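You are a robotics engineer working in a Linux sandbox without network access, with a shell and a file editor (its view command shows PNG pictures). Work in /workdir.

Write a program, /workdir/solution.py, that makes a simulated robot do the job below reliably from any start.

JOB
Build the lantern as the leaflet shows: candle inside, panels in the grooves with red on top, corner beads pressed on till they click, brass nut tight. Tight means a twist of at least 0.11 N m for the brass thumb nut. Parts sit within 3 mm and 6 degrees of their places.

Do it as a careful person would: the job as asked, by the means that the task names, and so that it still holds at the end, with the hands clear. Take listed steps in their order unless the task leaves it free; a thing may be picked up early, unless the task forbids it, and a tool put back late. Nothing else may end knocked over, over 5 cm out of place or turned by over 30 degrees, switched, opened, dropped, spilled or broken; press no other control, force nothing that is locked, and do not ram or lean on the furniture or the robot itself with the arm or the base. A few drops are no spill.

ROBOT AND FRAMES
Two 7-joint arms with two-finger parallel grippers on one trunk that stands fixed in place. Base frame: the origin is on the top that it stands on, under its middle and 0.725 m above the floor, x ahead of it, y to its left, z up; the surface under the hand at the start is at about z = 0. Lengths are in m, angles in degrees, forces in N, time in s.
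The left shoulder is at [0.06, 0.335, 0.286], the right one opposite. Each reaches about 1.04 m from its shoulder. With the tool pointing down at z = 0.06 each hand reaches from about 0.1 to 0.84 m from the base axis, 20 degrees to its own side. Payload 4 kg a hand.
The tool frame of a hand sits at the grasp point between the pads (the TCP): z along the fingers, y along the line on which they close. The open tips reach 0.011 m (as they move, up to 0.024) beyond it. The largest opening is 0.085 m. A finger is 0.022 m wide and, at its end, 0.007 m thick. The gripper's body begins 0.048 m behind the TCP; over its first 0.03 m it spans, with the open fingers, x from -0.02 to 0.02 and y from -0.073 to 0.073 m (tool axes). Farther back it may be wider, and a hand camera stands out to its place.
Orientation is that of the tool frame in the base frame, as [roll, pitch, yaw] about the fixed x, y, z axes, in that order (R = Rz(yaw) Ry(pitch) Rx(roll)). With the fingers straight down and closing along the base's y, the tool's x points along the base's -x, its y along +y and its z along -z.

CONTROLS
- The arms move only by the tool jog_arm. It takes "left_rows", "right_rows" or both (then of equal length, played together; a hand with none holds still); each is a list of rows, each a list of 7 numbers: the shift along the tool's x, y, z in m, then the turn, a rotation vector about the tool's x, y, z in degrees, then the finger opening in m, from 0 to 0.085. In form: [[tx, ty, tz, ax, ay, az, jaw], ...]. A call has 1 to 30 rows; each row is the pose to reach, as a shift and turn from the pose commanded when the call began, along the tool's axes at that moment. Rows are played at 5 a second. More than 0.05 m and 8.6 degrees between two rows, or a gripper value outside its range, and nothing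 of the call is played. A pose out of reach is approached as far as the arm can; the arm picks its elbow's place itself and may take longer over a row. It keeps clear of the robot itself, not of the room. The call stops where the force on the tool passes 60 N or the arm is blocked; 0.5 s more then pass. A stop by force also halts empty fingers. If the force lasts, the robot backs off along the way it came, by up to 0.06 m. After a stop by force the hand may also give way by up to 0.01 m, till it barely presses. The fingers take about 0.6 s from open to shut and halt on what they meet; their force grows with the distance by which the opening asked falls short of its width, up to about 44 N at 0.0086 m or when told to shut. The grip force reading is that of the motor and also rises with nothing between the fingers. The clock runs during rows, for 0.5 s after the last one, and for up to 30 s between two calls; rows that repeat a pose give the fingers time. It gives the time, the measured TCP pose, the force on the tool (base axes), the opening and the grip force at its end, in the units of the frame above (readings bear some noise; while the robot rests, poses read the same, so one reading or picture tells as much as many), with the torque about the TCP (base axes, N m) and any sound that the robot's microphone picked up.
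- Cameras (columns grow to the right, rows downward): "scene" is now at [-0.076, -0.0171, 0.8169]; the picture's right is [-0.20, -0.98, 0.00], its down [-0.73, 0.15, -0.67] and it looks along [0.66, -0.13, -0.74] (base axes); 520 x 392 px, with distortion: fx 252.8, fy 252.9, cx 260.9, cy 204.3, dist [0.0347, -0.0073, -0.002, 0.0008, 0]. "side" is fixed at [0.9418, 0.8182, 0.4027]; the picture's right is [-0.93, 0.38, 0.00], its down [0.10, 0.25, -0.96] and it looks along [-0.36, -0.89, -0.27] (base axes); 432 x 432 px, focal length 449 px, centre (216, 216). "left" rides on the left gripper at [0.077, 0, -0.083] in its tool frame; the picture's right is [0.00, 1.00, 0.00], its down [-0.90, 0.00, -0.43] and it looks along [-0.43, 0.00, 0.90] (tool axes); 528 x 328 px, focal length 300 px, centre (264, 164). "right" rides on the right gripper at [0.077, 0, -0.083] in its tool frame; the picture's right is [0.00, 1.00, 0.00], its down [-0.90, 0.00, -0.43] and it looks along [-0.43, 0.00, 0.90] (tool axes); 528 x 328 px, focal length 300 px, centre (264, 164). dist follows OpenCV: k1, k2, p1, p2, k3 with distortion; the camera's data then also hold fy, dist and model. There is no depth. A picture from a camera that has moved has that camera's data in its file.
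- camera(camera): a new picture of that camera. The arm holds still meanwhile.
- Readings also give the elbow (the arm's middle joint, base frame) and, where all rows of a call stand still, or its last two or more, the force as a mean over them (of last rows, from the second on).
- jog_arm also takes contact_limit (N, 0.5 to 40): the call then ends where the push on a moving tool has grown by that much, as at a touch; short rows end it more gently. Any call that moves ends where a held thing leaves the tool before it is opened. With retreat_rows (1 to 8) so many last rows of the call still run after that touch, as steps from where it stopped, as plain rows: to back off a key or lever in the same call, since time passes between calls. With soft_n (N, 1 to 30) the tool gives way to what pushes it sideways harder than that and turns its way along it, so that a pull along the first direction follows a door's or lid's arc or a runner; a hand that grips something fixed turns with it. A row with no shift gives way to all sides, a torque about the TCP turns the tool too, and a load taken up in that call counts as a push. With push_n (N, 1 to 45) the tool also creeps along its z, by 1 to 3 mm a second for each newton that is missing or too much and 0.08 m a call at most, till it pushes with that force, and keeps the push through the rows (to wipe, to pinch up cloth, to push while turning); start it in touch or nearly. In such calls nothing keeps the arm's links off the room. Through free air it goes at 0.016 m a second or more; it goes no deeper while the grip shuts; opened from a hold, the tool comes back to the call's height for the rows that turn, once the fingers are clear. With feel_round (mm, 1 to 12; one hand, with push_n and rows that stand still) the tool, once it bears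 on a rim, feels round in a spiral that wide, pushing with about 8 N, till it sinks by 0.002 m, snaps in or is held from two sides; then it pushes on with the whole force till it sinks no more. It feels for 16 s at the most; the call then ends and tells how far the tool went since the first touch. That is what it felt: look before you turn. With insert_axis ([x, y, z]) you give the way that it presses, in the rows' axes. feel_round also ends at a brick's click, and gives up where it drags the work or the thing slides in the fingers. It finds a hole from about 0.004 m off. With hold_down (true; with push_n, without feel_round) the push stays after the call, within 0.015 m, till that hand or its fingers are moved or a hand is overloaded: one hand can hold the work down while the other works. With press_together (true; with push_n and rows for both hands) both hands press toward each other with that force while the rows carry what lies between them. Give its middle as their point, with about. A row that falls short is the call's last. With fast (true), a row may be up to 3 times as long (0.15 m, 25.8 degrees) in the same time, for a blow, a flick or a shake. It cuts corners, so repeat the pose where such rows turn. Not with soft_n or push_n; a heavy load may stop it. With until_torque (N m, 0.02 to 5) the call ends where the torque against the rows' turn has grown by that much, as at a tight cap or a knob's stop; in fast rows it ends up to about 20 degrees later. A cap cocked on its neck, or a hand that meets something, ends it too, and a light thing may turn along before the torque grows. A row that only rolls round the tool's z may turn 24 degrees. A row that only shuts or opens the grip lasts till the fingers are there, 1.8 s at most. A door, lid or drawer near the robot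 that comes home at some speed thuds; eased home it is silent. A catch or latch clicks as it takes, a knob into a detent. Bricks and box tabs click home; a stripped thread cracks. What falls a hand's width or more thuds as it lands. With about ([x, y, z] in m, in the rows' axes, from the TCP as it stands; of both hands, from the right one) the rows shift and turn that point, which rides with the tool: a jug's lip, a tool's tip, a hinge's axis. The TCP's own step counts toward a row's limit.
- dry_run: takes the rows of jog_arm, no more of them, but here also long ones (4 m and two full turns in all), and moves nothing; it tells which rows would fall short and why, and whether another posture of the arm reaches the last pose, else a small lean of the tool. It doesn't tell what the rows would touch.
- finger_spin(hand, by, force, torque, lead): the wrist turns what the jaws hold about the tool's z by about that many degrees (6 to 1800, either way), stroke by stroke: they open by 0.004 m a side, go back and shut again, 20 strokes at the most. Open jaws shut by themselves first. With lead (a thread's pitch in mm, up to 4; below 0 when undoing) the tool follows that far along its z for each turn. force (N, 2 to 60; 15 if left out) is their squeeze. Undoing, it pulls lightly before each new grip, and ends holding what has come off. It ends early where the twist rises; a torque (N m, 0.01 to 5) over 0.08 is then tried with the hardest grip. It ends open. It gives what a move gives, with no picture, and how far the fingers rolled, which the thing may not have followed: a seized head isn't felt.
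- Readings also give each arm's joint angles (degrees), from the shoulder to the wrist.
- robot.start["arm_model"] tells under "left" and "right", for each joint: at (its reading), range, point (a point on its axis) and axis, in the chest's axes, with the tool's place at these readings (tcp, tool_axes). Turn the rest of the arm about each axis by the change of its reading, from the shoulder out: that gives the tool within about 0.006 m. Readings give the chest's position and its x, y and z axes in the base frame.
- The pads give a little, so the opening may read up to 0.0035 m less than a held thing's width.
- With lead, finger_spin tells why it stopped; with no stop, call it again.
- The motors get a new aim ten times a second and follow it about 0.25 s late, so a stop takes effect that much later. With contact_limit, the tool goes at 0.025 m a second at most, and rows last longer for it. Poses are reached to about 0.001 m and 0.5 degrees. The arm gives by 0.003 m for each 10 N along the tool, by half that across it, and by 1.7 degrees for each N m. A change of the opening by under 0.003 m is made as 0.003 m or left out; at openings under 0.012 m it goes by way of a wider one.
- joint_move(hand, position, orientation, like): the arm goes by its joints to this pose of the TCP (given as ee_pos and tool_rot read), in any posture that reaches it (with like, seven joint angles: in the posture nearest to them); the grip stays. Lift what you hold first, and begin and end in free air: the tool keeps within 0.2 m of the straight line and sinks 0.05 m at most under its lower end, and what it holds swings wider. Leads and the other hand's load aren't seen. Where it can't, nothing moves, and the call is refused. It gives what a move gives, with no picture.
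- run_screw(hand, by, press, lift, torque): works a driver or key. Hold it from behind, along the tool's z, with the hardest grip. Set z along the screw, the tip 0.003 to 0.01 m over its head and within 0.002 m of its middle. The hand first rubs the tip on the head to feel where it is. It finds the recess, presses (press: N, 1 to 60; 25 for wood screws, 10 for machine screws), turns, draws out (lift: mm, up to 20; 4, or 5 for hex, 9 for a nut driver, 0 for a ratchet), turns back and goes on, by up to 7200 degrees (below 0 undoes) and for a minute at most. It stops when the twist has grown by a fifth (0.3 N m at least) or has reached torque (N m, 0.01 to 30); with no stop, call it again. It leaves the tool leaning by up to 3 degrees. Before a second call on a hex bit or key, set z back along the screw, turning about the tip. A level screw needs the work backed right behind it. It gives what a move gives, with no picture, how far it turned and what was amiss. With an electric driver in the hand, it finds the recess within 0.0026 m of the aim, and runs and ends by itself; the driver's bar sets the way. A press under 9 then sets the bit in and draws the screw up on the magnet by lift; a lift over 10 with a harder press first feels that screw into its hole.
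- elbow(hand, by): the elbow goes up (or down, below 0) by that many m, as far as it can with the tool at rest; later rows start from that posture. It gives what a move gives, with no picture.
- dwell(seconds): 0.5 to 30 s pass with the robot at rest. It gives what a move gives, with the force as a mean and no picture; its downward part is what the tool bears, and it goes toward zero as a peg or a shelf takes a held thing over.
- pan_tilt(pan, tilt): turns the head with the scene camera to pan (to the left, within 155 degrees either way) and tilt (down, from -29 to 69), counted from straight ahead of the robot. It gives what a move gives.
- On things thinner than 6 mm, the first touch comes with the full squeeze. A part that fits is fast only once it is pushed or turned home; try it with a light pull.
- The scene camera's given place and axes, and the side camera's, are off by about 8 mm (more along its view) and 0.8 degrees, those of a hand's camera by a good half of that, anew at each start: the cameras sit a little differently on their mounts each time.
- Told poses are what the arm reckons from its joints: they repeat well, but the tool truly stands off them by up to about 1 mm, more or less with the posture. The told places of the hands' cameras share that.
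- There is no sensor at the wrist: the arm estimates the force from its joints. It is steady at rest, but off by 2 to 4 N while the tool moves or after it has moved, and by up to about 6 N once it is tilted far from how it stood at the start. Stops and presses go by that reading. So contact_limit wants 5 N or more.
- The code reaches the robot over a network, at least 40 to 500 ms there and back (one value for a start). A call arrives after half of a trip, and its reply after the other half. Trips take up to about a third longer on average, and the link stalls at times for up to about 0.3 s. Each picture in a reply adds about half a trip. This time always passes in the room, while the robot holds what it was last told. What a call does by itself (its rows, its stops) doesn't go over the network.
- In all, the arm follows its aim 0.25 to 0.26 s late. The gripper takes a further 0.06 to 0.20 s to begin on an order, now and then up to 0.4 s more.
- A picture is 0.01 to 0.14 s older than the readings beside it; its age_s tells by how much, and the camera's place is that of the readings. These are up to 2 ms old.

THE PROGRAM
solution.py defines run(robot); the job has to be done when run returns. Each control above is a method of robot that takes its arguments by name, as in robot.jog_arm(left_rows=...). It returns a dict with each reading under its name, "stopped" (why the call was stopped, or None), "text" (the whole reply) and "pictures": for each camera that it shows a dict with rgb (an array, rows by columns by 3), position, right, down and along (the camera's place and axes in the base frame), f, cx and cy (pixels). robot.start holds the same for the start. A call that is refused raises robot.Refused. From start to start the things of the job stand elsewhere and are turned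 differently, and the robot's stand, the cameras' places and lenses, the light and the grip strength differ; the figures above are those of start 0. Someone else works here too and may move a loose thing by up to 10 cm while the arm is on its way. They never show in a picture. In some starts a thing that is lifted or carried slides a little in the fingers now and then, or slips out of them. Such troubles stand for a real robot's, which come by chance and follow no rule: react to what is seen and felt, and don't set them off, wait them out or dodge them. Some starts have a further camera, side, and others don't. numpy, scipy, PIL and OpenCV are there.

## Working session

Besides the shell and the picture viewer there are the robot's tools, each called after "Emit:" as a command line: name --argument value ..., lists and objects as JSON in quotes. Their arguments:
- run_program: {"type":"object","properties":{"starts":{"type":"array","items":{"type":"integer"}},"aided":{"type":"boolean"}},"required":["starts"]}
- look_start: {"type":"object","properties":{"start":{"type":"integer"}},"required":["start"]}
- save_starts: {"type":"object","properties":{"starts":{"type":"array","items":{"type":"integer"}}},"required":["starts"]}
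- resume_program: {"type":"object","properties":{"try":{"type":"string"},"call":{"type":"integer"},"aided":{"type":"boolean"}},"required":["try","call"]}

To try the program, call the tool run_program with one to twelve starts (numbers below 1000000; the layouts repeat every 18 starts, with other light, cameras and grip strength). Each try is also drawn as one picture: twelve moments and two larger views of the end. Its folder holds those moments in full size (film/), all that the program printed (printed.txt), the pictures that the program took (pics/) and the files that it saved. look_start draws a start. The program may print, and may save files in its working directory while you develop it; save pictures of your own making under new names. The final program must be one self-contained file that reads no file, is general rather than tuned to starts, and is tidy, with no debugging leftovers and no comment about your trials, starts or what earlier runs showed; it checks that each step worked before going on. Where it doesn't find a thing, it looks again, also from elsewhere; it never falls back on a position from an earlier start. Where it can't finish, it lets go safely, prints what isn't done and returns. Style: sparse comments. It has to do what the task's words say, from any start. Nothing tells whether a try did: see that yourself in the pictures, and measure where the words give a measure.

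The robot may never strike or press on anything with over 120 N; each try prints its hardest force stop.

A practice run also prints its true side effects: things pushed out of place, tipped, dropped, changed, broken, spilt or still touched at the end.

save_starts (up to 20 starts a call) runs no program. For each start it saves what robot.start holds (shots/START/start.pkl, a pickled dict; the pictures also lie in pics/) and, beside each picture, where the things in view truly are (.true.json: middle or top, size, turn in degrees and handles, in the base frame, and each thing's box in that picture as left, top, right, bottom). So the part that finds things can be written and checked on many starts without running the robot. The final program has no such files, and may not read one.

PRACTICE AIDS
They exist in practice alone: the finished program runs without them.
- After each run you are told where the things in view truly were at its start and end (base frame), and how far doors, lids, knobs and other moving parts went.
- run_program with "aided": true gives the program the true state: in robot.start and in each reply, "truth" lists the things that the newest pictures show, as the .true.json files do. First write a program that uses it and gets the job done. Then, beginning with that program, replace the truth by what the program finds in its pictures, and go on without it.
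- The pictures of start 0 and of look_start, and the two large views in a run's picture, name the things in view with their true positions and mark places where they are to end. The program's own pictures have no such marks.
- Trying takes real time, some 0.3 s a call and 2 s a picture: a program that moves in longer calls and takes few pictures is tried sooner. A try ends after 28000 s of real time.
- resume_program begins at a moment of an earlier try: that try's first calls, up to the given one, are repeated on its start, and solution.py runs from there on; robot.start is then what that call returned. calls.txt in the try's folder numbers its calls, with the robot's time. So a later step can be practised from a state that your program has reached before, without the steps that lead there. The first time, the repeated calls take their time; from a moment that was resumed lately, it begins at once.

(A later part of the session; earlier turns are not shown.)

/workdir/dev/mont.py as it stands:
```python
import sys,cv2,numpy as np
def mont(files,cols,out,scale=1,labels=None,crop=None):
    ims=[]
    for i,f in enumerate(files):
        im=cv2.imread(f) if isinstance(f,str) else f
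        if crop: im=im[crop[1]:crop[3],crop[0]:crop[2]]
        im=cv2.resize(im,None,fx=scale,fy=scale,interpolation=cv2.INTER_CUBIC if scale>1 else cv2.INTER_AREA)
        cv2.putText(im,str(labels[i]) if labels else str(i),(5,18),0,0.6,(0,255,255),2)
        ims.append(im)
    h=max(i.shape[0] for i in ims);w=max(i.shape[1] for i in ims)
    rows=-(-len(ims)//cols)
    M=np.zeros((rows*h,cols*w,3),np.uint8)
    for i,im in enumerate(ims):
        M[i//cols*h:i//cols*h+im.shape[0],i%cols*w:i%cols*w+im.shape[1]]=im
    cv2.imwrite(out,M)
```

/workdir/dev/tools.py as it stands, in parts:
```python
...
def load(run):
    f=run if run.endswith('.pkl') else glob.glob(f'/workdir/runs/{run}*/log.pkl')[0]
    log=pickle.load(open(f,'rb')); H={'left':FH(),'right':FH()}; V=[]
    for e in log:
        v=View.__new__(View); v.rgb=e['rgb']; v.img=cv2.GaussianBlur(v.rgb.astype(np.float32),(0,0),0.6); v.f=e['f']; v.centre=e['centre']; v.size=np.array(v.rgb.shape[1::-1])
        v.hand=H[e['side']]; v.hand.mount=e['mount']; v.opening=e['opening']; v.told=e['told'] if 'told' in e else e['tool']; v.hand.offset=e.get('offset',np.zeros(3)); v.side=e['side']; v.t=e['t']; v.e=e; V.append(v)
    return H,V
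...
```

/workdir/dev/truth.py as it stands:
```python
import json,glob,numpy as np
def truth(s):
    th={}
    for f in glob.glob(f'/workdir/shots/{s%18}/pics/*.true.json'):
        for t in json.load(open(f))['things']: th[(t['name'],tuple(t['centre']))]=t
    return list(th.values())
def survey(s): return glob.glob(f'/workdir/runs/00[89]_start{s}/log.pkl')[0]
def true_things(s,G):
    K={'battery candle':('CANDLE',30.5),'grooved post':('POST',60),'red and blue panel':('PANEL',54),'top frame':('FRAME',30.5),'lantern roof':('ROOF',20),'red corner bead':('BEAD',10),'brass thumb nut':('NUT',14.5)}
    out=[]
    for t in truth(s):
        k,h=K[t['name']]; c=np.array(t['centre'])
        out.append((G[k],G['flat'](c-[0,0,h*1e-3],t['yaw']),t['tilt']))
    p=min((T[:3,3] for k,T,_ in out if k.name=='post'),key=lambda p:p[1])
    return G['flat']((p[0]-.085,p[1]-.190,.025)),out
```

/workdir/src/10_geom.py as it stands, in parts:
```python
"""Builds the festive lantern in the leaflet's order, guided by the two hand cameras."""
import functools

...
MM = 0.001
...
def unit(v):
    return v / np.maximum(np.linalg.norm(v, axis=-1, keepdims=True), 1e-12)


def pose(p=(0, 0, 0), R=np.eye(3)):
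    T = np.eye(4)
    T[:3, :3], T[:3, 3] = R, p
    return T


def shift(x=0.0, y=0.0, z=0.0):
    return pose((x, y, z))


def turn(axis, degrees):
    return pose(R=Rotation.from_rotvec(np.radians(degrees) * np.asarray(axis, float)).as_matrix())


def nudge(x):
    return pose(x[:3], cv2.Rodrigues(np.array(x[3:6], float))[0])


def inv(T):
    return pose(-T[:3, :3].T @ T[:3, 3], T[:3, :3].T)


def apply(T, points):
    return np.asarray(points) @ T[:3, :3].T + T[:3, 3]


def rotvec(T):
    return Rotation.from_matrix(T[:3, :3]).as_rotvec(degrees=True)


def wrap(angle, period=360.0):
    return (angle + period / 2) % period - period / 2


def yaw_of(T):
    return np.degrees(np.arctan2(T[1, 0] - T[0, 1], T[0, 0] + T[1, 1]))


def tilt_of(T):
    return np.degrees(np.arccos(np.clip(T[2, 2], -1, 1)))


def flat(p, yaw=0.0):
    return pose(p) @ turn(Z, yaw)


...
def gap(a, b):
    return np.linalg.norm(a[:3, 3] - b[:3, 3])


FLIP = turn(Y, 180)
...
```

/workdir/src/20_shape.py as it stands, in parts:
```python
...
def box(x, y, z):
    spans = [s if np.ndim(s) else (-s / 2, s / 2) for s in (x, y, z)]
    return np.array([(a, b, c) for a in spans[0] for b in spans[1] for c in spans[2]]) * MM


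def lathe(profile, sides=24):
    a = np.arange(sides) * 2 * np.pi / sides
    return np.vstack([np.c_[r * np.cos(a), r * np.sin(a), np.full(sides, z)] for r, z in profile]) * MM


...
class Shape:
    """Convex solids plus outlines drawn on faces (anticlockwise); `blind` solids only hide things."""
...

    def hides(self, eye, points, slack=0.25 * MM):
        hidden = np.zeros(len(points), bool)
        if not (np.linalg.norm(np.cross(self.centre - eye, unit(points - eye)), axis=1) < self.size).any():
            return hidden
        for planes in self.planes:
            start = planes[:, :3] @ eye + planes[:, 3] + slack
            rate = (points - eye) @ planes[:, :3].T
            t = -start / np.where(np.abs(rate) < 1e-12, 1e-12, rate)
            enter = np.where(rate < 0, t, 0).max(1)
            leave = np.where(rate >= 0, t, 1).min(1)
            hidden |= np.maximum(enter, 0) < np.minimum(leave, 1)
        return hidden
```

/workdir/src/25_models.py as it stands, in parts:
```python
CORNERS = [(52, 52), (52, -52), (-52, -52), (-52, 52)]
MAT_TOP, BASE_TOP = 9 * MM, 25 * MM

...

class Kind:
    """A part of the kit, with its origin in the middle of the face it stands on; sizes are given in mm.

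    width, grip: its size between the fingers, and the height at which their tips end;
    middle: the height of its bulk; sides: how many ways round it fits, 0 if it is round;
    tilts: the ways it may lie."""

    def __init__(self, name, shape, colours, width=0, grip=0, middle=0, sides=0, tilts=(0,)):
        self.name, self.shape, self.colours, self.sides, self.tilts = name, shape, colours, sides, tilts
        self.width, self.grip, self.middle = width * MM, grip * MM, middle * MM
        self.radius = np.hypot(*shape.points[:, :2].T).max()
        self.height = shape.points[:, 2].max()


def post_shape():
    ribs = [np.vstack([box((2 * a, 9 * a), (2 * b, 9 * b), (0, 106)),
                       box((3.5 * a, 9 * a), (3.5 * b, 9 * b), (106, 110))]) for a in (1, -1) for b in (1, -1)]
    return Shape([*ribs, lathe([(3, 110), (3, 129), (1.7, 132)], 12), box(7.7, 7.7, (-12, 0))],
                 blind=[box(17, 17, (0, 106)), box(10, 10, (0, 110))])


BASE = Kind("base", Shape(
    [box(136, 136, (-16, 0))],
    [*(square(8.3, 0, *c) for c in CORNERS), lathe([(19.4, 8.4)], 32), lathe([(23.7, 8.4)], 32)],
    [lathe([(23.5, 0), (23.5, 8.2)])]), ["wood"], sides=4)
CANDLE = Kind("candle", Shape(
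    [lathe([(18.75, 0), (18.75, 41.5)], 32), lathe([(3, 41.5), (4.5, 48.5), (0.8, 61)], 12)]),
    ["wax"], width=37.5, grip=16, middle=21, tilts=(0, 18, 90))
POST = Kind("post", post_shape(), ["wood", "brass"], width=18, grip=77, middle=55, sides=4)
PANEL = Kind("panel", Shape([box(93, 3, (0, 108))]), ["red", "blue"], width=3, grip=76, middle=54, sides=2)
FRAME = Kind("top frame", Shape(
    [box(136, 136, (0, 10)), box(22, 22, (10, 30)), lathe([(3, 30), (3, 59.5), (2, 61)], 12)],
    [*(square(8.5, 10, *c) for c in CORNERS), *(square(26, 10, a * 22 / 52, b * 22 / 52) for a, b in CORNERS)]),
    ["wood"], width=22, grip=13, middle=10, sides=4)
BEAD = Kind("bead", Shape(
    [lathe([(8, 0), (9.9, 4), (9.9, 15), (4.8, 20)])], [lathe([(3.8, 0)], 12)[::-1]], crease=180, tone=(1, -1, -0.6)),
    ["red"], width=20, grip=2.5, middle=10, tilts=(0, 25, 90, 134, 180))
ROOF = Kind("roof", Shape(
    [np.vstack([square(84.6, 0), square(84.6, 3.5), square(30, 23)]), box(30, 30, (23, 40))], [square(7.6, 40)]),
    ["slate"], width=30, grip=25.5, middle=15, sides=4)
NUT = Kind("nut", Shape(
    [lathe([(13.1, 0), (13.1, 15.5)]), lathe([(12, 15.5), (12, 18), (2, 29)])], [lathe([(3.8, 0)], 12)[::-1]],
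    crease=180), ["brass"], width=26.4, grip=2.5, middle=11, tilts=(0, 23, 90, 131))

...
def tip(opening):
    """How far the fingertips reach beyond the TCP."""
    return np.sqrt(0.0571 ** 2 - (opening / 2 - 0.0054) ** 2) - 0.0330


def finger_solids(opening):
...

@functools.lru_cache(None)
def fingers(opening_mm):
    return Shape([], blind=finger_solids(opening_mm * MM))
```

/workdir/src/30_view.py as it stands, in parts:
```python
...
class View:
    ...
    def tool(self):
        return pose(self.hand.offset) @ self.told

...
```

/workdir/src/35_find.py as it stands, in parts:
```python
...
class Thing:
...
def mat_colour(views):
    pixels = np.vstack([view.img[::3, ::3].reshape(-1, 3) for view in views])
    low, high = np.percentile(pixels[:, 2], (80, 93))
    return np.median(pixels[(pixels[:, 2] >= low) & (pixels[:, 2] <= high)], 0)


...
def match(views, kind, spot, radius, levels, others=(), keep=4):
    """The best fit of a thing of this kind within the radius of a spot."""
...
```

```bash
cd /workdir; python3 - <<'E'
s=open('src/25_models.py').read()
old=s[s.index("class Kind:"):s.index("def post_shape")]
new='''class Kind:
    """A part of the kit, with its origin in the middle of the face it stands on; sizes are given in mm.

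    grip: its width between the fingers, the height at which they hold it and how far their tips go past that;
    middle: the height of its bulk; sides: how many ways round it fits, 0 if it is round;
    tilts: the ways it may lie; stroke: how far it slides into its place."""

    def __init__(self, name, shape, colours=(), grip=(0, 0, 0), middle=0, sides=0, tilts=(0,), stroke=0):
        self.name, self.shape, self.colours, self.sides, self.tilts = name, shape, colours, sides, tilts
        self.width, self.hold, self.depth = np.array(grip) * MM
        self.middle, self.stroke = middle * MM, stroke * MM
        self.radius = np.hypot(*shape.points[:, :2].T).max()


'''
s=s.replace(old,new)
s=s.replace('["wax"], width=37.5, grip=16, middle=21, tilts=(0, 18, 90))','["wax"], (37.5, 26, 11), middle=21, tilts=(0, 18, 90), stroke=8.4)')
s=s.replace('["wood", "brass"], width=18, grip=77, middle=55, sides=4)','["wood", "brass"], (18, 90, 13), middle=55, sides=4, stroke=12)')
s=s.replace('["red", "blue"], width=3, grip=76, middle=54, sides=2)','["red", "blue"], (3, 92, 16), middle=54, sides=2, stroke=110)')
s=s.replace('["wood"], width=22, grip=13, middle=10, sides=4)','["wood"], (22, 21, 8), middle=10, sides=4, stroke=22)')
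s=s.replace('["red"], width=20, grip=2.5, middle=10, tilts=(0, 25, 90, 134, 180))','["red"], (20, 10, 7), middle=10, tilts=(0, 25, 90, 134, 180), stroke=12)')
s=s.replace('["slate"], width=30, grip=25.5, middle=15, sides=4)','["slate"], (30, 32, 6.5), middle=15, sides=4, stroke=15)')
s=s.replace('["brass"], width=26.4, grip=2.5, middle=11, tilts=(0, 23, 90, 131))','["brass"], (26.4, 9, 6), middle=11, tilts=(0, 23, 90, 131), stroke=11)')
s=s.replace('''
MOUNT =''','''RACKS = {POST: Kind("rack", Shape([box(40, 66, (0, 14))])), PANEL: Kind("rack", Shape([box(60, 60, (0, 21))]))}

WRIST = 0.3095
MOUNT =''')
s=s.replace("MAT_TOP, BASE_TOP = 9 * MM, 25 * MM","MAT_TOP, MAT_HALF = 9 * MM, np.array([146, 406]) * MM")
s+='''

@functools.lru_cache(None)
def gripper(opening_mm):
    """The whole hand, with its camera and the wrist."""
    return Shape([], blind=[*finger_solids(opening_mm * MM), box(42, 80, (-100, -38)), box(80, 80, (-330, -98)),
                            box((-55, 0), 60, (-124, -80)), box((0, 102), 30, (-125, -74)),
                            box((0, 85), 96, (-187, -140))])
'''
open('src/25_models.py','w').write(s)
s=open('src/20_shape.py').read()
s=s.replace("    def hides(self","""    @functools.cached_property
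    def cloud(self):
        \"\"\"Points that fill the shape, some 6 mm apart.\"\"\"
        parts = [self.points]
        for solid, planes in zip(self.solids, self.planes):
            axes = (np.linspace(a, b, int((b - a) / (7 * MM)) + 2) for a, b in zip(solid.min(0), solid.max(0)))
            grid = np.stack(np.meshgrid(*axes), -1).reshape(-1, 3)
            parts.append(grid[(grid @ planes[:, :3].T + planes[:, 3]).max(1) < 1e-6])
        points = np.vstack(parts)
        return points[np.unique((points / (3 * MM)).round(), axis=0, return_index=True)[1]]

    def distance(self, points):
        \"\"\"A lower bound on the distance to the nearest of the points.\"\"\"
        return min((planes[:, :3] @ points.T + planes[:, 3:]).max(0).min(initial=1.0) for planes in self.planes)

    def hides(self""")
open('src/20_shape.py','w').write(s)
E
cat > src/40_hand.py <<'E'


# ---------------------------------------------------------------- hands

class Trouble(Exception):
    """A step went wrong."""


class Hand:
    def __init__(self, robot, side):
        self.robot, self.side = robot, side
        self.sign = 1 if side == "left" else -1
        self.shoulder = np.array([0.06, 0.335 * self.sign, 0.286])
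        self.mount, self.offset, self.offsets, self.mat = MOUNT.copy(), np.zeros(3), [], None
        self.read(robot.start)
        self.aim, self.jaw = self.at.copy(), 0.085
        self.load = self.held = None

    def read(self, reply):
        self.reply = reply
        get = lambda name: reply[f"{self.side}_{name}"]
        self.at = pose(get("ee_pos"), Rotation.from_euler("xyz", get("tool_rot"), degrees=True).as_matrix())
        self.force, self.opening = np.array(get("contact_force")), get("opening")

    def look(self):
        view = View(self.robot.camera(camera=self.side)["pictures"][self.side], self)
        if len(self.offsets) < 8:
            self.offsets.append(self.at[:3, 3] - view.told[:3, 3])
            self.offset = np.mean(self.offsets, 0)
        return view

    def stretch(self, T):
        return np.linalg.norm(apply(T, -WRIST * Z) - self.shoulder)

    def strain(self, T):
        """How awkward a pose is for the arm with its elbow up; infinite beyond its limits."""
        line, stretch = unit(apply(T, -WRIST * Z) - self.shoulder), self.stretch(T)
        if not 0.27 < stretch < 0.714:
            return np.inf
        droop = np.degrees(np.arccos((0.3143 ** 2 + stretch ** 2 - 0.4208 ** 2) / (2 * 0.3143 * stretch)))
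        forearm = apply(turn(unit(np.cross(Z, line)), droop), line) @ T[:3, :3]
        bend, roll = np.degrees([np.arccos(forearm[2]), abs(np.arctan2(forearm[1], forearm[0]))])
        if not 15 < bend < 108 or roll > 140:
            return np.inf
        return (max(stretch - 0.67, 0) / 0.04) ** 2 + (roll / 140) ** 4

    def within_reach(self, T, pivot):
        """The pose, leant outwards about the pivot as far as the arm needs."""
        axis = unit(np.cross(pivot - self.shoulder, Z))
        leant = (pose(pivot) @ turn(axis, angle) @ pose(-pivot) @ T for angle in range(0, 46, 2))
        return next((P for P in leant if self.stretch(P) < 0.705), T)

    def heading(self, T):
        """The tool's yaw, counted the way round that the wrist allows."""
        x, y, _ = T[:3, 3] - self.shoulder
        middle = np.degrees(np.arctan2(y, x)) + self.sign * 176
        return middle + wrap(yaw_of(T @ FLIP) - middle)

    def path(self, start, end, step=0.045):
        yaws = self.heading(start), self.heading(end)
        if abs(yaws[1] - yaws[0]) > 345:
            yaws = yaws[0], yaws[0] + wrap(yaws[1] - yaws[0])
        leans = [rotvec(turn(Z, -yaw) @ T @ FLIP) for yaw, T in zip(yaws, (start, end))]
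        swing = abs(yaws[1] - yaws[0]) + np.linalg.norm(leans[1] - leans[0])
        count = int(np.ceil(max(gap(start, end) / step, swing / 8.2, 1)))
        mix = lambda a, b, s: a + (b - a) * s
        return [flat(mix(start[:3, 3], end[:3, 3], s), mix(*yaws, s)) @ nudge([0, 0, 0, *np.radians(mix(*leans, s))])
                @ FLIP for s in np.arange(1, count + 1) / count]

    def play(self, poses, jaw, **options):
        rows = [[*map(float, (inv(self.aim) @ T)[:3, 3]), *map(float, rotvec(inv(self.aim) @ T)), float(jaw)]
                for T in poses]
        self.read(self.robot.jog_arm(**{self.side + "_rows": rows}, **options))
        self.jaw, stopped = jaw, self.reply["stopped"]
        self.aim = self.at.copy() if stopped or "push_n" in options else poses[-1]
        if self.load and (self.opening < self.load.kind.width - 2.5 * MM or "left the tool" in (stopped or "")):
            self.load.T, name, self.load = self.at @ self.held, self.load.kind.name, None
            raise Trouble(f"the {name} left the fingers")
        return stopped

    def move(self, *targets, jaw=None, step=0.045, rest=0, **options):
        """Goes through the targets in straight lines; returns why it stopped early, if it did."""
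        poses = [self.aim]
        for target in targets or [self.aim]:
            poses += self.path(poses[-1], target, step)
        poses = poses[1:] + [poses[-1]] * rest
        while poses:
            count = next((k for k, T in enumerate(poses[:30]) if np.linalg.norm(rotvec(inv(self.aim) @ T)) > 170), 30)
            stopped = self.play(poses[:count], self.jaw if jaw is None else jaw, **options)
            if stopped:
                return stopped
            poses = poses[count:]
        return None

    def go(self, *targets, **options):
        """A move that should meet nothing."""
        stopped = self.move(*targets, **options)
        if stopped or gap(self.at, self.aim) > 0.008:
            self.aim = self.at.copy()
            raise Trouble(f"the {self.side} arm did not get there ({stopped or 'out of reach'})")

    def settle(self, target, point=np.zeros(3), within=0.35 * MM):
        """Works off what friction leaves between the target and a point that rides with the tool."""
        for _ in range(4):
            miss = np.linalg.norm((apply(self.at, point) - apply(target, point))[:2])
            if miss < within and gap(self.at, target) < 2 * within + 0.2 * MM:
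                break
            self.go(self.aim @ inv(self.at) @ target)
        self.aim = target.copy()
E
cat > src/50_plan.py <<'E'


# ---------------------------------------------------------------- planning

class Room:
    """The mat and what stands on it, as obstacles for a hand."""

    def __init__(self, base, things):
        self.base = base
        self.points = np.vstack([apply(thing.T, thing.kind.shape.cloud) for thing in things])

    def floor(self, points, margin=2 * MM):
        return MAT_TOP * np.all(np.abs(apply(inv(self.base), points)[..., :2]) < MAT_HALF + margin, -1)

    def clearance(self, shape, T):
        corners = apply(T, shape.points)
        near = np.all((self.points > corners.min(0) - 0.02) & (self.points < corners.max(0) + 0.02), 1)
        return shape.distance(apply(inv(T), self.points[near]))

    def cost(self, hand, T, width, opening, rise):
        """The price of working at this pose and rising straight from it."""
        cost = max(hand.strain(T), hand.strain(shift(z=rise) @ T))
        if np.isinf(cost):
            return cost
        shut, wide = gripper(round(width / MM)), gripper(round(opening / MM))
        corners = np.vstack([apply(T, shut.points), apply(T, wide.points)])
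        if (corners[:, 2] - self.floor(corners)).min() < 1.4 * MM:
            return np.inf
        clearance = self.clearance(wide, T)
        if clearance < 2.2 * MM:
            return np.inf
        # The leaflet stands between the mat and the robot.
        overhang = max(self.base[0, 3] - MAT_HALF[0] - corners[corners[:, 2] < 0.28, 0].min(), 0)
        return cost + 2 * max(1 - clearance / 0.012, 0) ** 2 + (overhang / 0.05) ** 2 + (tilt_of(T @ FLIP) / 50) ** 4

    def free_spots(self, near):
        """Places on the mat with room round them, the best first."""
        grid = [apply(self.base, (x, y, 0)) * (1, 1, 0) + Z * MAT_TOP
                for x in np.arange(-0.09, 0.1, 0.03) for y in np.arange(-0.36, 0.37, 0.04)]
        room = np.array([np.hypot(*(self.points - p)[:, :2].T).min() for p in grid])
        order = np.argsort([0.05 * np.linalg.norm(p - near) - min(r, 0.08) for p, r in zip(grid, room)])
        return [grid[k] for k in order if room[k] > 0.032]


Plan = collections.namedtuple("Plan", "cost hand grasp opening start goal")


def grasps(kind, pitches):
    """Tool poses in the thing's frame, with their openings, the plainest first."""
    options = [((abs(pitch) / 12) ** 0.8 * 0.8 + abs(side) / 4 + back / 3 + (14 - spare) / 5, pitch, side, back, spare)
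               for pitch in pitches for side in ((0,) if kind.sides or kind is NUT and not pitch else (0, -4, 4))
               for back in (0, 2.5, 5, 7.5) for spare in (14, 8)]
    for cost, pitch, side, back, spare in sorted(options):
        depth = kind.depth - back * MM - 0.011 * abs(np.sin(np.radians(pitch))) * (abs(pitch) < 25)
        if depth > -1.2 * MM:
            grasp = shift(z=kind.hold) @ FLIP @ turn(Y, pitch) @ shift(side * MM, 0, depth - tip(kind.width))
            yield cost, grasp, kind.width + spare * MM


def spins(kind, T):
    """The poses that look the same as T."""
    if not kind.sides:
        T = pose(T[:3, 3]) @ turn(Z, np.degrees(np.arctan2(T[1, 2], T[0, 2]))) @ turn(Y, tilt_of(T))
    return [T @ turn(Z, angle) for angle in range(0, 360, 360 // (kind.sides or 24))]


def plan(room, hands, kind, start, goal, pitches, stroke=0.0):
    """The best way to move a thing from start to goal in one grasp, or None."""
    best = None
    ends = (spins(kind, start), 0.03), (spins(kind, goal), max(stroke + 0.012, 0.03))
    for cost, grasp, opening in grasps(kind, pitches):
        if best and cost > best.cost:
            break
        for hand in hands:
            total, chosen = cost, []
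            for poses, rise in ends:
                priced = [(room.cost(hand, T @ grasp, kind.width, opening, rise), k) for k, T in enumerate(poses)
                          if tilt_of(T @ grasp @ FLIP) < 56 and abs(T[2, 1]) < 0.42]
                price, k = min(priced, default=(np.inf, 0))
                total += price
                chosen.append(poses[k])
                if total >= (best.cost if best else np.inf):
                    break
            else:
                best = Plan(total, hand, grasp, opening, *chosen)
    return best


STEEP = (0, -8, 8, -15, 15, -22, 22)
SLANTED = STEEP + tuple(sign * pitch for pitch in (36, 45, 54, 70, 80, 90, 100, 110, 120, 135) for sign in (-1, 1))


def resting(kind, spot, yaw=0.0, tilt=0.0):
    """A pose just above the mat, with the middle over the spot."""
    T = turn(Z, yaw) @ turn(Y, tilt) @ shift(z=-kind.middle)
    return pose(spot) @ shift(z=MM - apply(T, kind.shape.points)[:, 2].min()) @ T


def route(room, hands, thing, goal):
    """The next move for a thing, and whether it ends at the goal: a fallen one is first stood up on the mat."""
    kind = thing.kind
    direct = plan(room, hands, kind, thing.T, goal, (0,) if kind is NUT else STEEP, kind.stroke)
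    if direct:
        return direct, True
    places = room.free_spots(thing.middle)[:8]
    for spot in places:
        upright = plan(room, hands, kind, thing.T, resting(kind, spot), SLANTED)
        if upright:
            return upright, False
    for spot in places:
        options = []
        for yaw in range(0, 360, 30):
            lying = resting(kind, spot, yaw, 90)
            second = plan(room, hands, kind, shift(z=-MM) @ lying, resting(kind, spot), (-45, 45, -36, 36, -54, 54))
            first = second and plan(room, hands, kind, thing.T, lying, SLANTED)
            if first:
                options.append(first._replace(cost=first.cost + second.cost))
        if options:
            return min(options, key=lambda option: option.cost), False
    raise Trouble(f"no grasp reaches the {kind.name}")
E
sed -i 's/^import functools/import collections\nimport functools/' src/10_geom.py
cat > dev/p1.py <<'E'
from tools import *
from truth import *
import time
M=pickle.load(open('mounts.pkl','rb'))
class RB: start=pickle.load(open('../shots/0/start.pkl','rb'))
hands=[Hand(RB,'left'),Hand(RB,'right')]
def goals(B):
    at=lambda x,y,z,yaw=0: B@flat(np.array([x,y,z])*MM,yaw)
    return [(CANDLE,at(0,0,0))]+[(POST,at(*c,0)) for c in CORNERS]+[(PANEL,at(x,y,0,90*(x!=0))) for x,y in((52,0),(0,-52),(-52,0),(0,52))]+[(FRAME,at(0,0,110))]+[(BEAD,at(*c,120)) for c in CORNERS]+[(ROOF,at(0,0,120)),(NUT,at(0,0,160))]
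for s in map(int,sys.argv[1:]):
    H,V=load(survey(s)); B,th=true_things(s,globals()); t0=time.time()
    for h in H: H[h].mat=mat_colour([v for v in V if v.side==h]); H[h].mount=M[s,h]
    things=[]
    for k,T,t in th:
        if t>3: T=match(V,k,T[:3,3],.02,[0,MAT_TOP]).T
        things.append(Thing(k,T))
    fixed=[Thing(BASE,B)]+[Thing(RACKS[t.kind],flat((*t.T[:2,3],MAT_TOP))) for t in things if t.kind in RACKS]
    loose=list(things); o=[]
    for k,G in goals(B):
        t=min((t for t in loose if t.kind is k),key=lambda t:gap(t.T,B)); loose.remove(t)
        for i in range(4):
            room=Room(B,fixed+[q for q in things if q is not t])
            try: p,final=route(room,hands,t,G)
            except Trouble as e: o.append('FAIL '+k.name); t.T=G; break
            pit=np.degrees(np.arcsin(np.clip(-p.grasp[0,2],-1,1))) if p.grasp[2,2]<0 else 180-np.degrees(np.arcsin(abs(p.grasp[0,2])))
            o.append(f"{k.name[:3]}{p.hand.side[0].upper()}{p.cost:.1f}"+(f"p{pit:.0f}" if abs(pit)>1 else '')+('' if final else f"[{tilt_of(t.T):.0f}>{tilt_of(p.goal):.0f} tool {tilt_of(p.start@p.grasp@FLIP):.0f},{tilt_of(p.goal@p.grasp@FLIP):.0f}]"))
            t.T=p.goal if final else shift(z=-MM)@p.goal
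            if final: break
    print(s,f"{time.time()-t0:.0f}s",' '.join(o),flush=True)
E
cd dev; export OMP_NUM_THREADS=1; (timeout 500 python3 p1.py 18 19 20 21 22 23 24 25 26 > /tmp/a.txt &  timeout 500 python3 p1.py 27 28 29 30 31 32 33 34 35 > /tmp/b.txt; wait); cat /tmp/a.txt /tmp/b.txt
```

```text
18 1s canL0.4 posL0.1 posL0.8p8 posL0.1 posL0.0 panR0.2 panL0.6p8 panL0.0 panL0.0 topR0.0 beaR1.9p15 beaR1.9p8 beaR0.9 beaR0.9 rooR0.0 nutR0.7
19 49s canL11.8p100[89>90 tool 11,18] canR4.4p-45[90>0 tool 45,45] canR0.1 posL0.1 posL0.2 posL0.2 posL0.0 panL0.2 panL0.0 panL0.0 panL0.0 topR0.0 beaR2.5p-22 beaL2.9p-15 beaR1.4 beaR0.9 rooR0.0 nutR0.7
20 3s canR0.1 posL0.1 posL1.2p15 posL0.1 posL0.0 panR0.1 panR0.2 panL0.0 panL0.0 topR0.0 beaR4.6p-22 beaR1.3 beaR0.9 beaR0.9 rooR0.0 nutR1.6p8[0>0 tool 8,8] nutR0.7
21 3s canL1.2p-15 posL0.1 posL0.1 posL0.2 posL0.0 panL0.0 panL0.0 panL0.0 panL0.0 topR0.0 beaR2.5p-22 beaR1.7p-8 beaR0.9 beaR0.9 rooR0.0 nutR0.7
22 3s canL0.1 posL0.1 posL0.2 posL0.2 posL0.0 panL0.2 panL0.0 panL0.0 panL0.0 topR0.0 beaL4.1p-22 beaR1.4p8 beaR0.9 beaR0.9 rooR0.3 nutR0.7
23 33s canL0.1 posL0.1 posL0.2 posL0.2 posL0.0 panL0.2 panL0.0 panL0.0 panL0.0 topR0.0 beaR7.4p-22 beaR0.9 beaR1.9 FAIL bead rooR0.0 nutR0.7
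24 1s canL0.1 posL0.1 posL1.2p15 posL0.1 posL0.0 panR0.1 panR0.2 panL0.0 panL0.0 topR0.0 beaR1.7p-8 beaR0.9 beaR0.9 beaR0.9 rooR0.0 nutR0.7
25 3s canL3.4p8 posL0.1 posL0.2 posL0.2 posL0.0 panL0.2 panL0.0 panL0.0 panL0.0 topR0.0 beaR2.5p-22 beaR0.9 beaR1.9p8 beaR0.9 rooR0.0 nutR0.6p8[0>0 tool 8,8] nutR0.7
26 2s canL0.2 posL0.1 posL1.2p15 posL0.1 posL0.0 panR0.1 panR0.2 panL0.0 panL0.0 topR0.0 beaR3.5p-22 beaR0.9 beaR0.9 beaR0.9 rooR0.3 nutR0.7
27 10s canL8.5p90[90>90 tool 0,0] canR4.5p45[90>0 tool 45,45] canL0.1 posL0.2 posL0.1 posL0.1 posL0.0 panL0.1 panL0.0 panL0.1 panL0.0 topL2.4p-22 beaL0.9 beaL0.9 beaR0.9 beaR1.4p8 rooL0.0 nutL0.7
28 2s canR0.1 posL0.1 posL0.2 posL0.2 posL0.0 panL0.2 panL0.0 panL0.0 panL0.0 topR0.0 beaL3.1p-22 beaR0.9 beaR0.9 beaR0.9 rooR0.1 nutR0.7
29 8s canL0.2 posL0.1 posL0.2 posL0.2 posL0.0 panL0.2 panL0.0 panL0.0 panL0.0 topR0.0 beaR2.2p15 beaR1.3 beaR0.9 beaR0.9 rooR0.2 nutR10.8p90[132>90 tool 42,0] nutR6.1p-36[90>0 tool 54,36] nutR0.7
30 2s canL2.1p22 posL0.1 posL1.2p15 posL0.1 posL0.0 panR0.1 panR0.2 panL0.0 panL0.0 topR0.0 beaR1.6p-8 beaR1.0 beaR0.9 beaR0.9 rooR0.7 nutR2.1p22[27>0 tool 8,22] nutR0.7
31 11s canR10.3p120[89>90 tool 31,30] canL4.4p-45[90>0 tool 45,45] canR0.1 posL0.1 posL0.2 posL0.2 posL0.0 panL0.2 panL0.0 panL0.0 panL0.0 topR0.0 beaL1.7 beaR0.9 beaR0.9 beaR0.9 rooR0.0 nutR0.7
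32 3s canL1.7p22 posL0.1 posL0.8p8 posL0.1 posL0.0 panR0.2 panL0.6p8 panL0.0 panL0.0 topR0.0 beaR3.8p-22 beaR0.9 beaR0.9 beaR0.9 rooR0.2 nutR0.7
33 13s canR9.8p110[88>90 tool 22,20] canL4.5p45[90>0 tool 45,45] canR0.1 posL0.1 posL0.2 posL0.2 posL0.0 panL0.2 panL0.0 panL0.0 panL0.0 topR0.0 beaL4.7p-22 beaR0.9 beaR2.0 beaR0.9 rooR0.2 nutR0.7
34 8s canR0.1 posL0.1 posL0.2 posL0.2 posL0.0 panL0.2 panL0.0 panL0.0 panL0.0 topR0.0 beaR5.7p-36[0>0 tool 36,36] beaL0.9 beaR0.9 beaR0.9 beaR0.9 rooR0.2 nutR0.7
35 1s canR0.1 posL0.1 posL1.2p15 posL0.1 posL0.0 panR0.1 panR0.2 panL0.0 panL0.0 topR0.0 beaR0.9 beaR0.9 beaR0.9 beaR0.9 rooR0.0 nutR0.7
```

```bash
cd /workdir; python3 - <<'E'
s=open('src/10_geom.py').read()
s=s.replace("return pose(R=Rotation.from_rotvec(np.radians(degrees) * np.asarray(axis, float)).as_matrix())","return pose(R=cv2.Rodrigues(np.radians(degrees) * np.asarray(axis, float))[0])")
s=s.replace("return np.degrees(np.arccos(np.clip(T[2, 2], -1, 1)))","return np.degrees(np.arctan2(np.hypot(T[0, 2], T[1, 2]), T[2, 2]))")
open('src/10_geom.py','w').write(s)
s=open('src/25_models.py').read()
s=s.replace("box(42, 80, (-100, -38)), box(80, 80, (-330, -98)),","box(42, 80, (-100, -38)),\n                            lathe([(39, -98), (48, -150), (48, -350)], 12),")
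open('src/25_models.py','w').write(s)
s=open('src/40_hand.py').read()
old=s[s.index("        line, stretch = unit("):s.index("        if not 15 < bend")]
new='''        stretch = self.stretch(T)
        if not 0.27 < stretch < 0.714:
            return np.inf
        line = (apply(T, -WRIST * Z) - self.shoulder) / stretch
        droop = np.arccos((FOREARM ** 2 + stretch ** 2 - UPPER_ARM ** 2) / (2 * FOREARM * stretch))
        forearm = (line * np.cos(droop) + unit(line * line[2] - Z) * np.sin(droop)) @ T[:3, :3]
        bend, roll = np.degrees([np.arccos(forearm[2]), abs(np.arctan2(forearm[1], forearm[0]))])
'''
s=s.replace(old,new)
open('src/40_hand.py','w').write(s)
s=open('src/25_models.py').read()
s=s.replace("WRIST = 0.3095","UPPER_ARM, FOREARM, WRIST = 0.4208, 0.3143, 0.3095")
open('src/25_models.py','w').write(s)
s=open('src/50_plan.py').read()
old=s[s.index("def grasps("):s.index("STEEP =")]
new='''@functools.lru_cache(None)
def grasps(kind, pitches):
    """Tool poses in the thing's frame, each with its price and opening, the plainest first."""
    options = []
    for pitch, side, back, spare in itertools.product(pitches, (0, -4, 4), (0, 2.5, 5, 7.5), (14, 8)):
        depth = kind.depth - back * MM - 0.011 * abs(np.sin(np.radians(pitch))) * (abs(pitch) < 25)
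        if depth > -1.6 * MM and not (side and (kind.sides or kind is NUT and not pitch)):
            grasp = shift(z=kind.hold) @ FLIP @ turn(Y, pitch) @ shift(side * MM, 0, depth - tip(kind.width))
            cost = 0.8 * (abs(pitch) / 12) ** 0.8 + abs(side) / 4 + back / 3 + (14 - spare) / 5
            options.append((cost, grasp, kind.width + spare * MM))
    return sorted(options, key=lambda option: option[0])


def spins(kind, T):
    """The poses that look the same as T and leave the fingers about level."""
    if not kind.sides:
        T = pose(T[:3, 3]) @ turn(Z, np.degrees(np.arctan2(T[1, 2], T[0, 2]))) @ turn(Y, tilt_of(T))
    poses = np.array([T @ turn(Z, angle) for angle in range(0, 360, 360 // (kind.sides or 24))])
    return poses[np.abs(poses[:, 2, 1]) < (0.6 if kind.sides else 0.25)]


def plan(room, hands, kind, start, goal, pitches, stroke=0.0):
    """The best way to move a thing from start to goal in one grasp, or None."""
    best = None
    ends = (spins(kind, start), 0.03), (spins(kind, goal), max(stroke + 0.012, 0.03))
    for cost, grasp, opening in grasps(kind, pitches):
        if best and cost > best.cost:
            break
        steep = [(poses[(poses @ grasp)[:, 2, 2] < -0.55], rise) for poses, rise in ends]
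        for hand in hands if all(len(poses) for poses, _ in steep) else ():
            total, chosen = cost, []
            for poses, rise in steep:
                prices = [room.cost(hand, T @ grasp, kind.width, opening, rise) for T in poses]
                total += min(prices)
                chosen.append(poses[np.argmin(prices)])
                if total >= (best.cost if best else np.inf):
                    break
            else:
                best = Plan(total, hand, grasp, opening, *chosen)
    return best


'''
s=s.replace(old,new)
open('src/50_plan.py','w').write(s)
E
sed -i 's/^import functools/import functools\nimport itertools/' src/10_geom.py
cd dev; export OMP_NUM_THREADS=1; python3 p1.py 19 23 | cut -c1-400;  python3 - <<'E'
import sys; sys.argv=['']
exec(open('p1.py').read())
s=23
H,V=load(survey(s)); B,th=true_things(s,globals())
for h in H: H[h].mat=mat_colour([v for v in V if v.side==h]); H[h].mount=M[s,h]
T=match(V,BEAD,np.array([.717,-.261,0]),.02,[0,MAT_TOP]).T; print(T*[1,1,1,1e3], apply(T,BEAD.shape.points)[:,2].min())
room=Room(B,[Thing(BASE,B)])
sp=np.array([.55,-.25,.009])
for yaw in range(0,360,30):
    ly=resting(BEAD,sp,yaw,90); a=plan(room,hands,BEAD,T,ly,SLANTED); b=plan(room,hands,BEAD,shift(z=-MM)@ly,resting(BEAD,sp),(45,-45)); print(yaw,a and a.cost,b and b.cost)
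E
```

```text
19 17s canL10.0p100[89>90 tool 11,10] canR4.4p45[90>0 tool 45,45] canR0.1 posL0.1 posL0.2 posL0.2 posL0.0 panL0.2 panL0.0 panL0.0 panL0.0 topR0.0 beaR2.5p-22 beaL2.9p-15 beaR1.4p8 beaR0.9 rooR0.0 nutR0.7
23 14s canL0.1 posL0.1 posL0.2 posL0.2 posL0.0 panL0.2 panL0.0 panL0.0 panL0.0 topR0.0 beaR7.4p-22 beaR0.9 beaR1.9 FAIL bead rooR0.0 nutR0.7
[[  -0.7    -0.01    0.71  709.17]
 [  -0.      1.      0.01 -261.5 ]
 [  -0.71    0.01   -0.7    18.46]
 [   0.      0.      0.   1000.  ]] 0.000894128999638321
0 None None
30 None None
60 None None
90 None 6.514339227174874
120 None None
150 None 12.308406393625894
180 None 15.830578794572165
210 None None
240 None None
270 None None
300 None None
330 None None
```

```bash
cd /workdir/dev; export OMP_NUM_THREADS=1; python3 - <<'E'
import sys; sys.argv=['']
exec(open('p1.py').read())
B,th=true_things(23,globals())
room=Room(B,[Thing(BASE,B)])
sp=np.array([.55,-.25,.009]); h=hands[1]
for yaw in (0,90,270):
  ly=resting(BEAD,sp,yaw,90)
  for pitch in (45,-45,135,-135):
    c,g,o=grasps(BEAD,(pitch,))[-1]
    for T in spins(BEAD,ly):
        P=T@g
        if P[2,2]<-.55: print(yaw,pitch,P[:3,2],P[:3,0],round(h.stretch(P),3),h.strain(P),(apply(P,gripper(20).points)[:,2].min()*1e3).round(1),room.cost(h,P,.02,o,.03))
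print(len(spins(BEAD,ly)))
E
```

```text
0 45 [-0.71 -0.   -0.71] [ 0.71 -0.   -0.71] 0.735 inf 9.5 inf
0 -45 [-0.71  0.   -0.71] [-0.71  0.    0.71] 0.729 inf 15.1 inf
0 135 [ 0.71 -0.   -0.71] [0.71 0.   0.71] 0.272 inf 15.1 inf
0 -135 [ 0.71  0.   -0.71] [-0.71  0.   -0.71] 0.267 inf 9.5 inf
90 45 [ 0.   -0.71 -0.71] [ 0.    0.71 -0.71] 0.588 0.004434650155996844 9.5 inf
90 -45 [-0.   -0.71 -0.71] [-0.   -0.71  0.71] 0.585 inf 15.1 inf
90 135 [ 0.    0.71 -0.71] [-0.    0.71  0.71] 0.513 inf 15.1 inf
90 -135 [ 0.    0.71 -0.71] [-0.   -0.71 -0.71] 0.515 0.003903227301231345 9.5 inf
270 45 [ 0.    0.71 -0.71] [-0.   -0.71 -0.71] 0.515 0.003903227301231345 9.5 inf
270 -45 [ 0.    0.71 -0.71] [0.   0.71 0.71] 0.513 inf 15.1 inf
270 135 [-0.   -0.71 -0.71] [-0.   -0.71  0.71] 0.585 inf 15.1 inf
270 -135 [-0.   -0.71 -0.71] [ 0.    0.71 -0.71] 0.588 0.004434650155996844 9.5 inf
2
```

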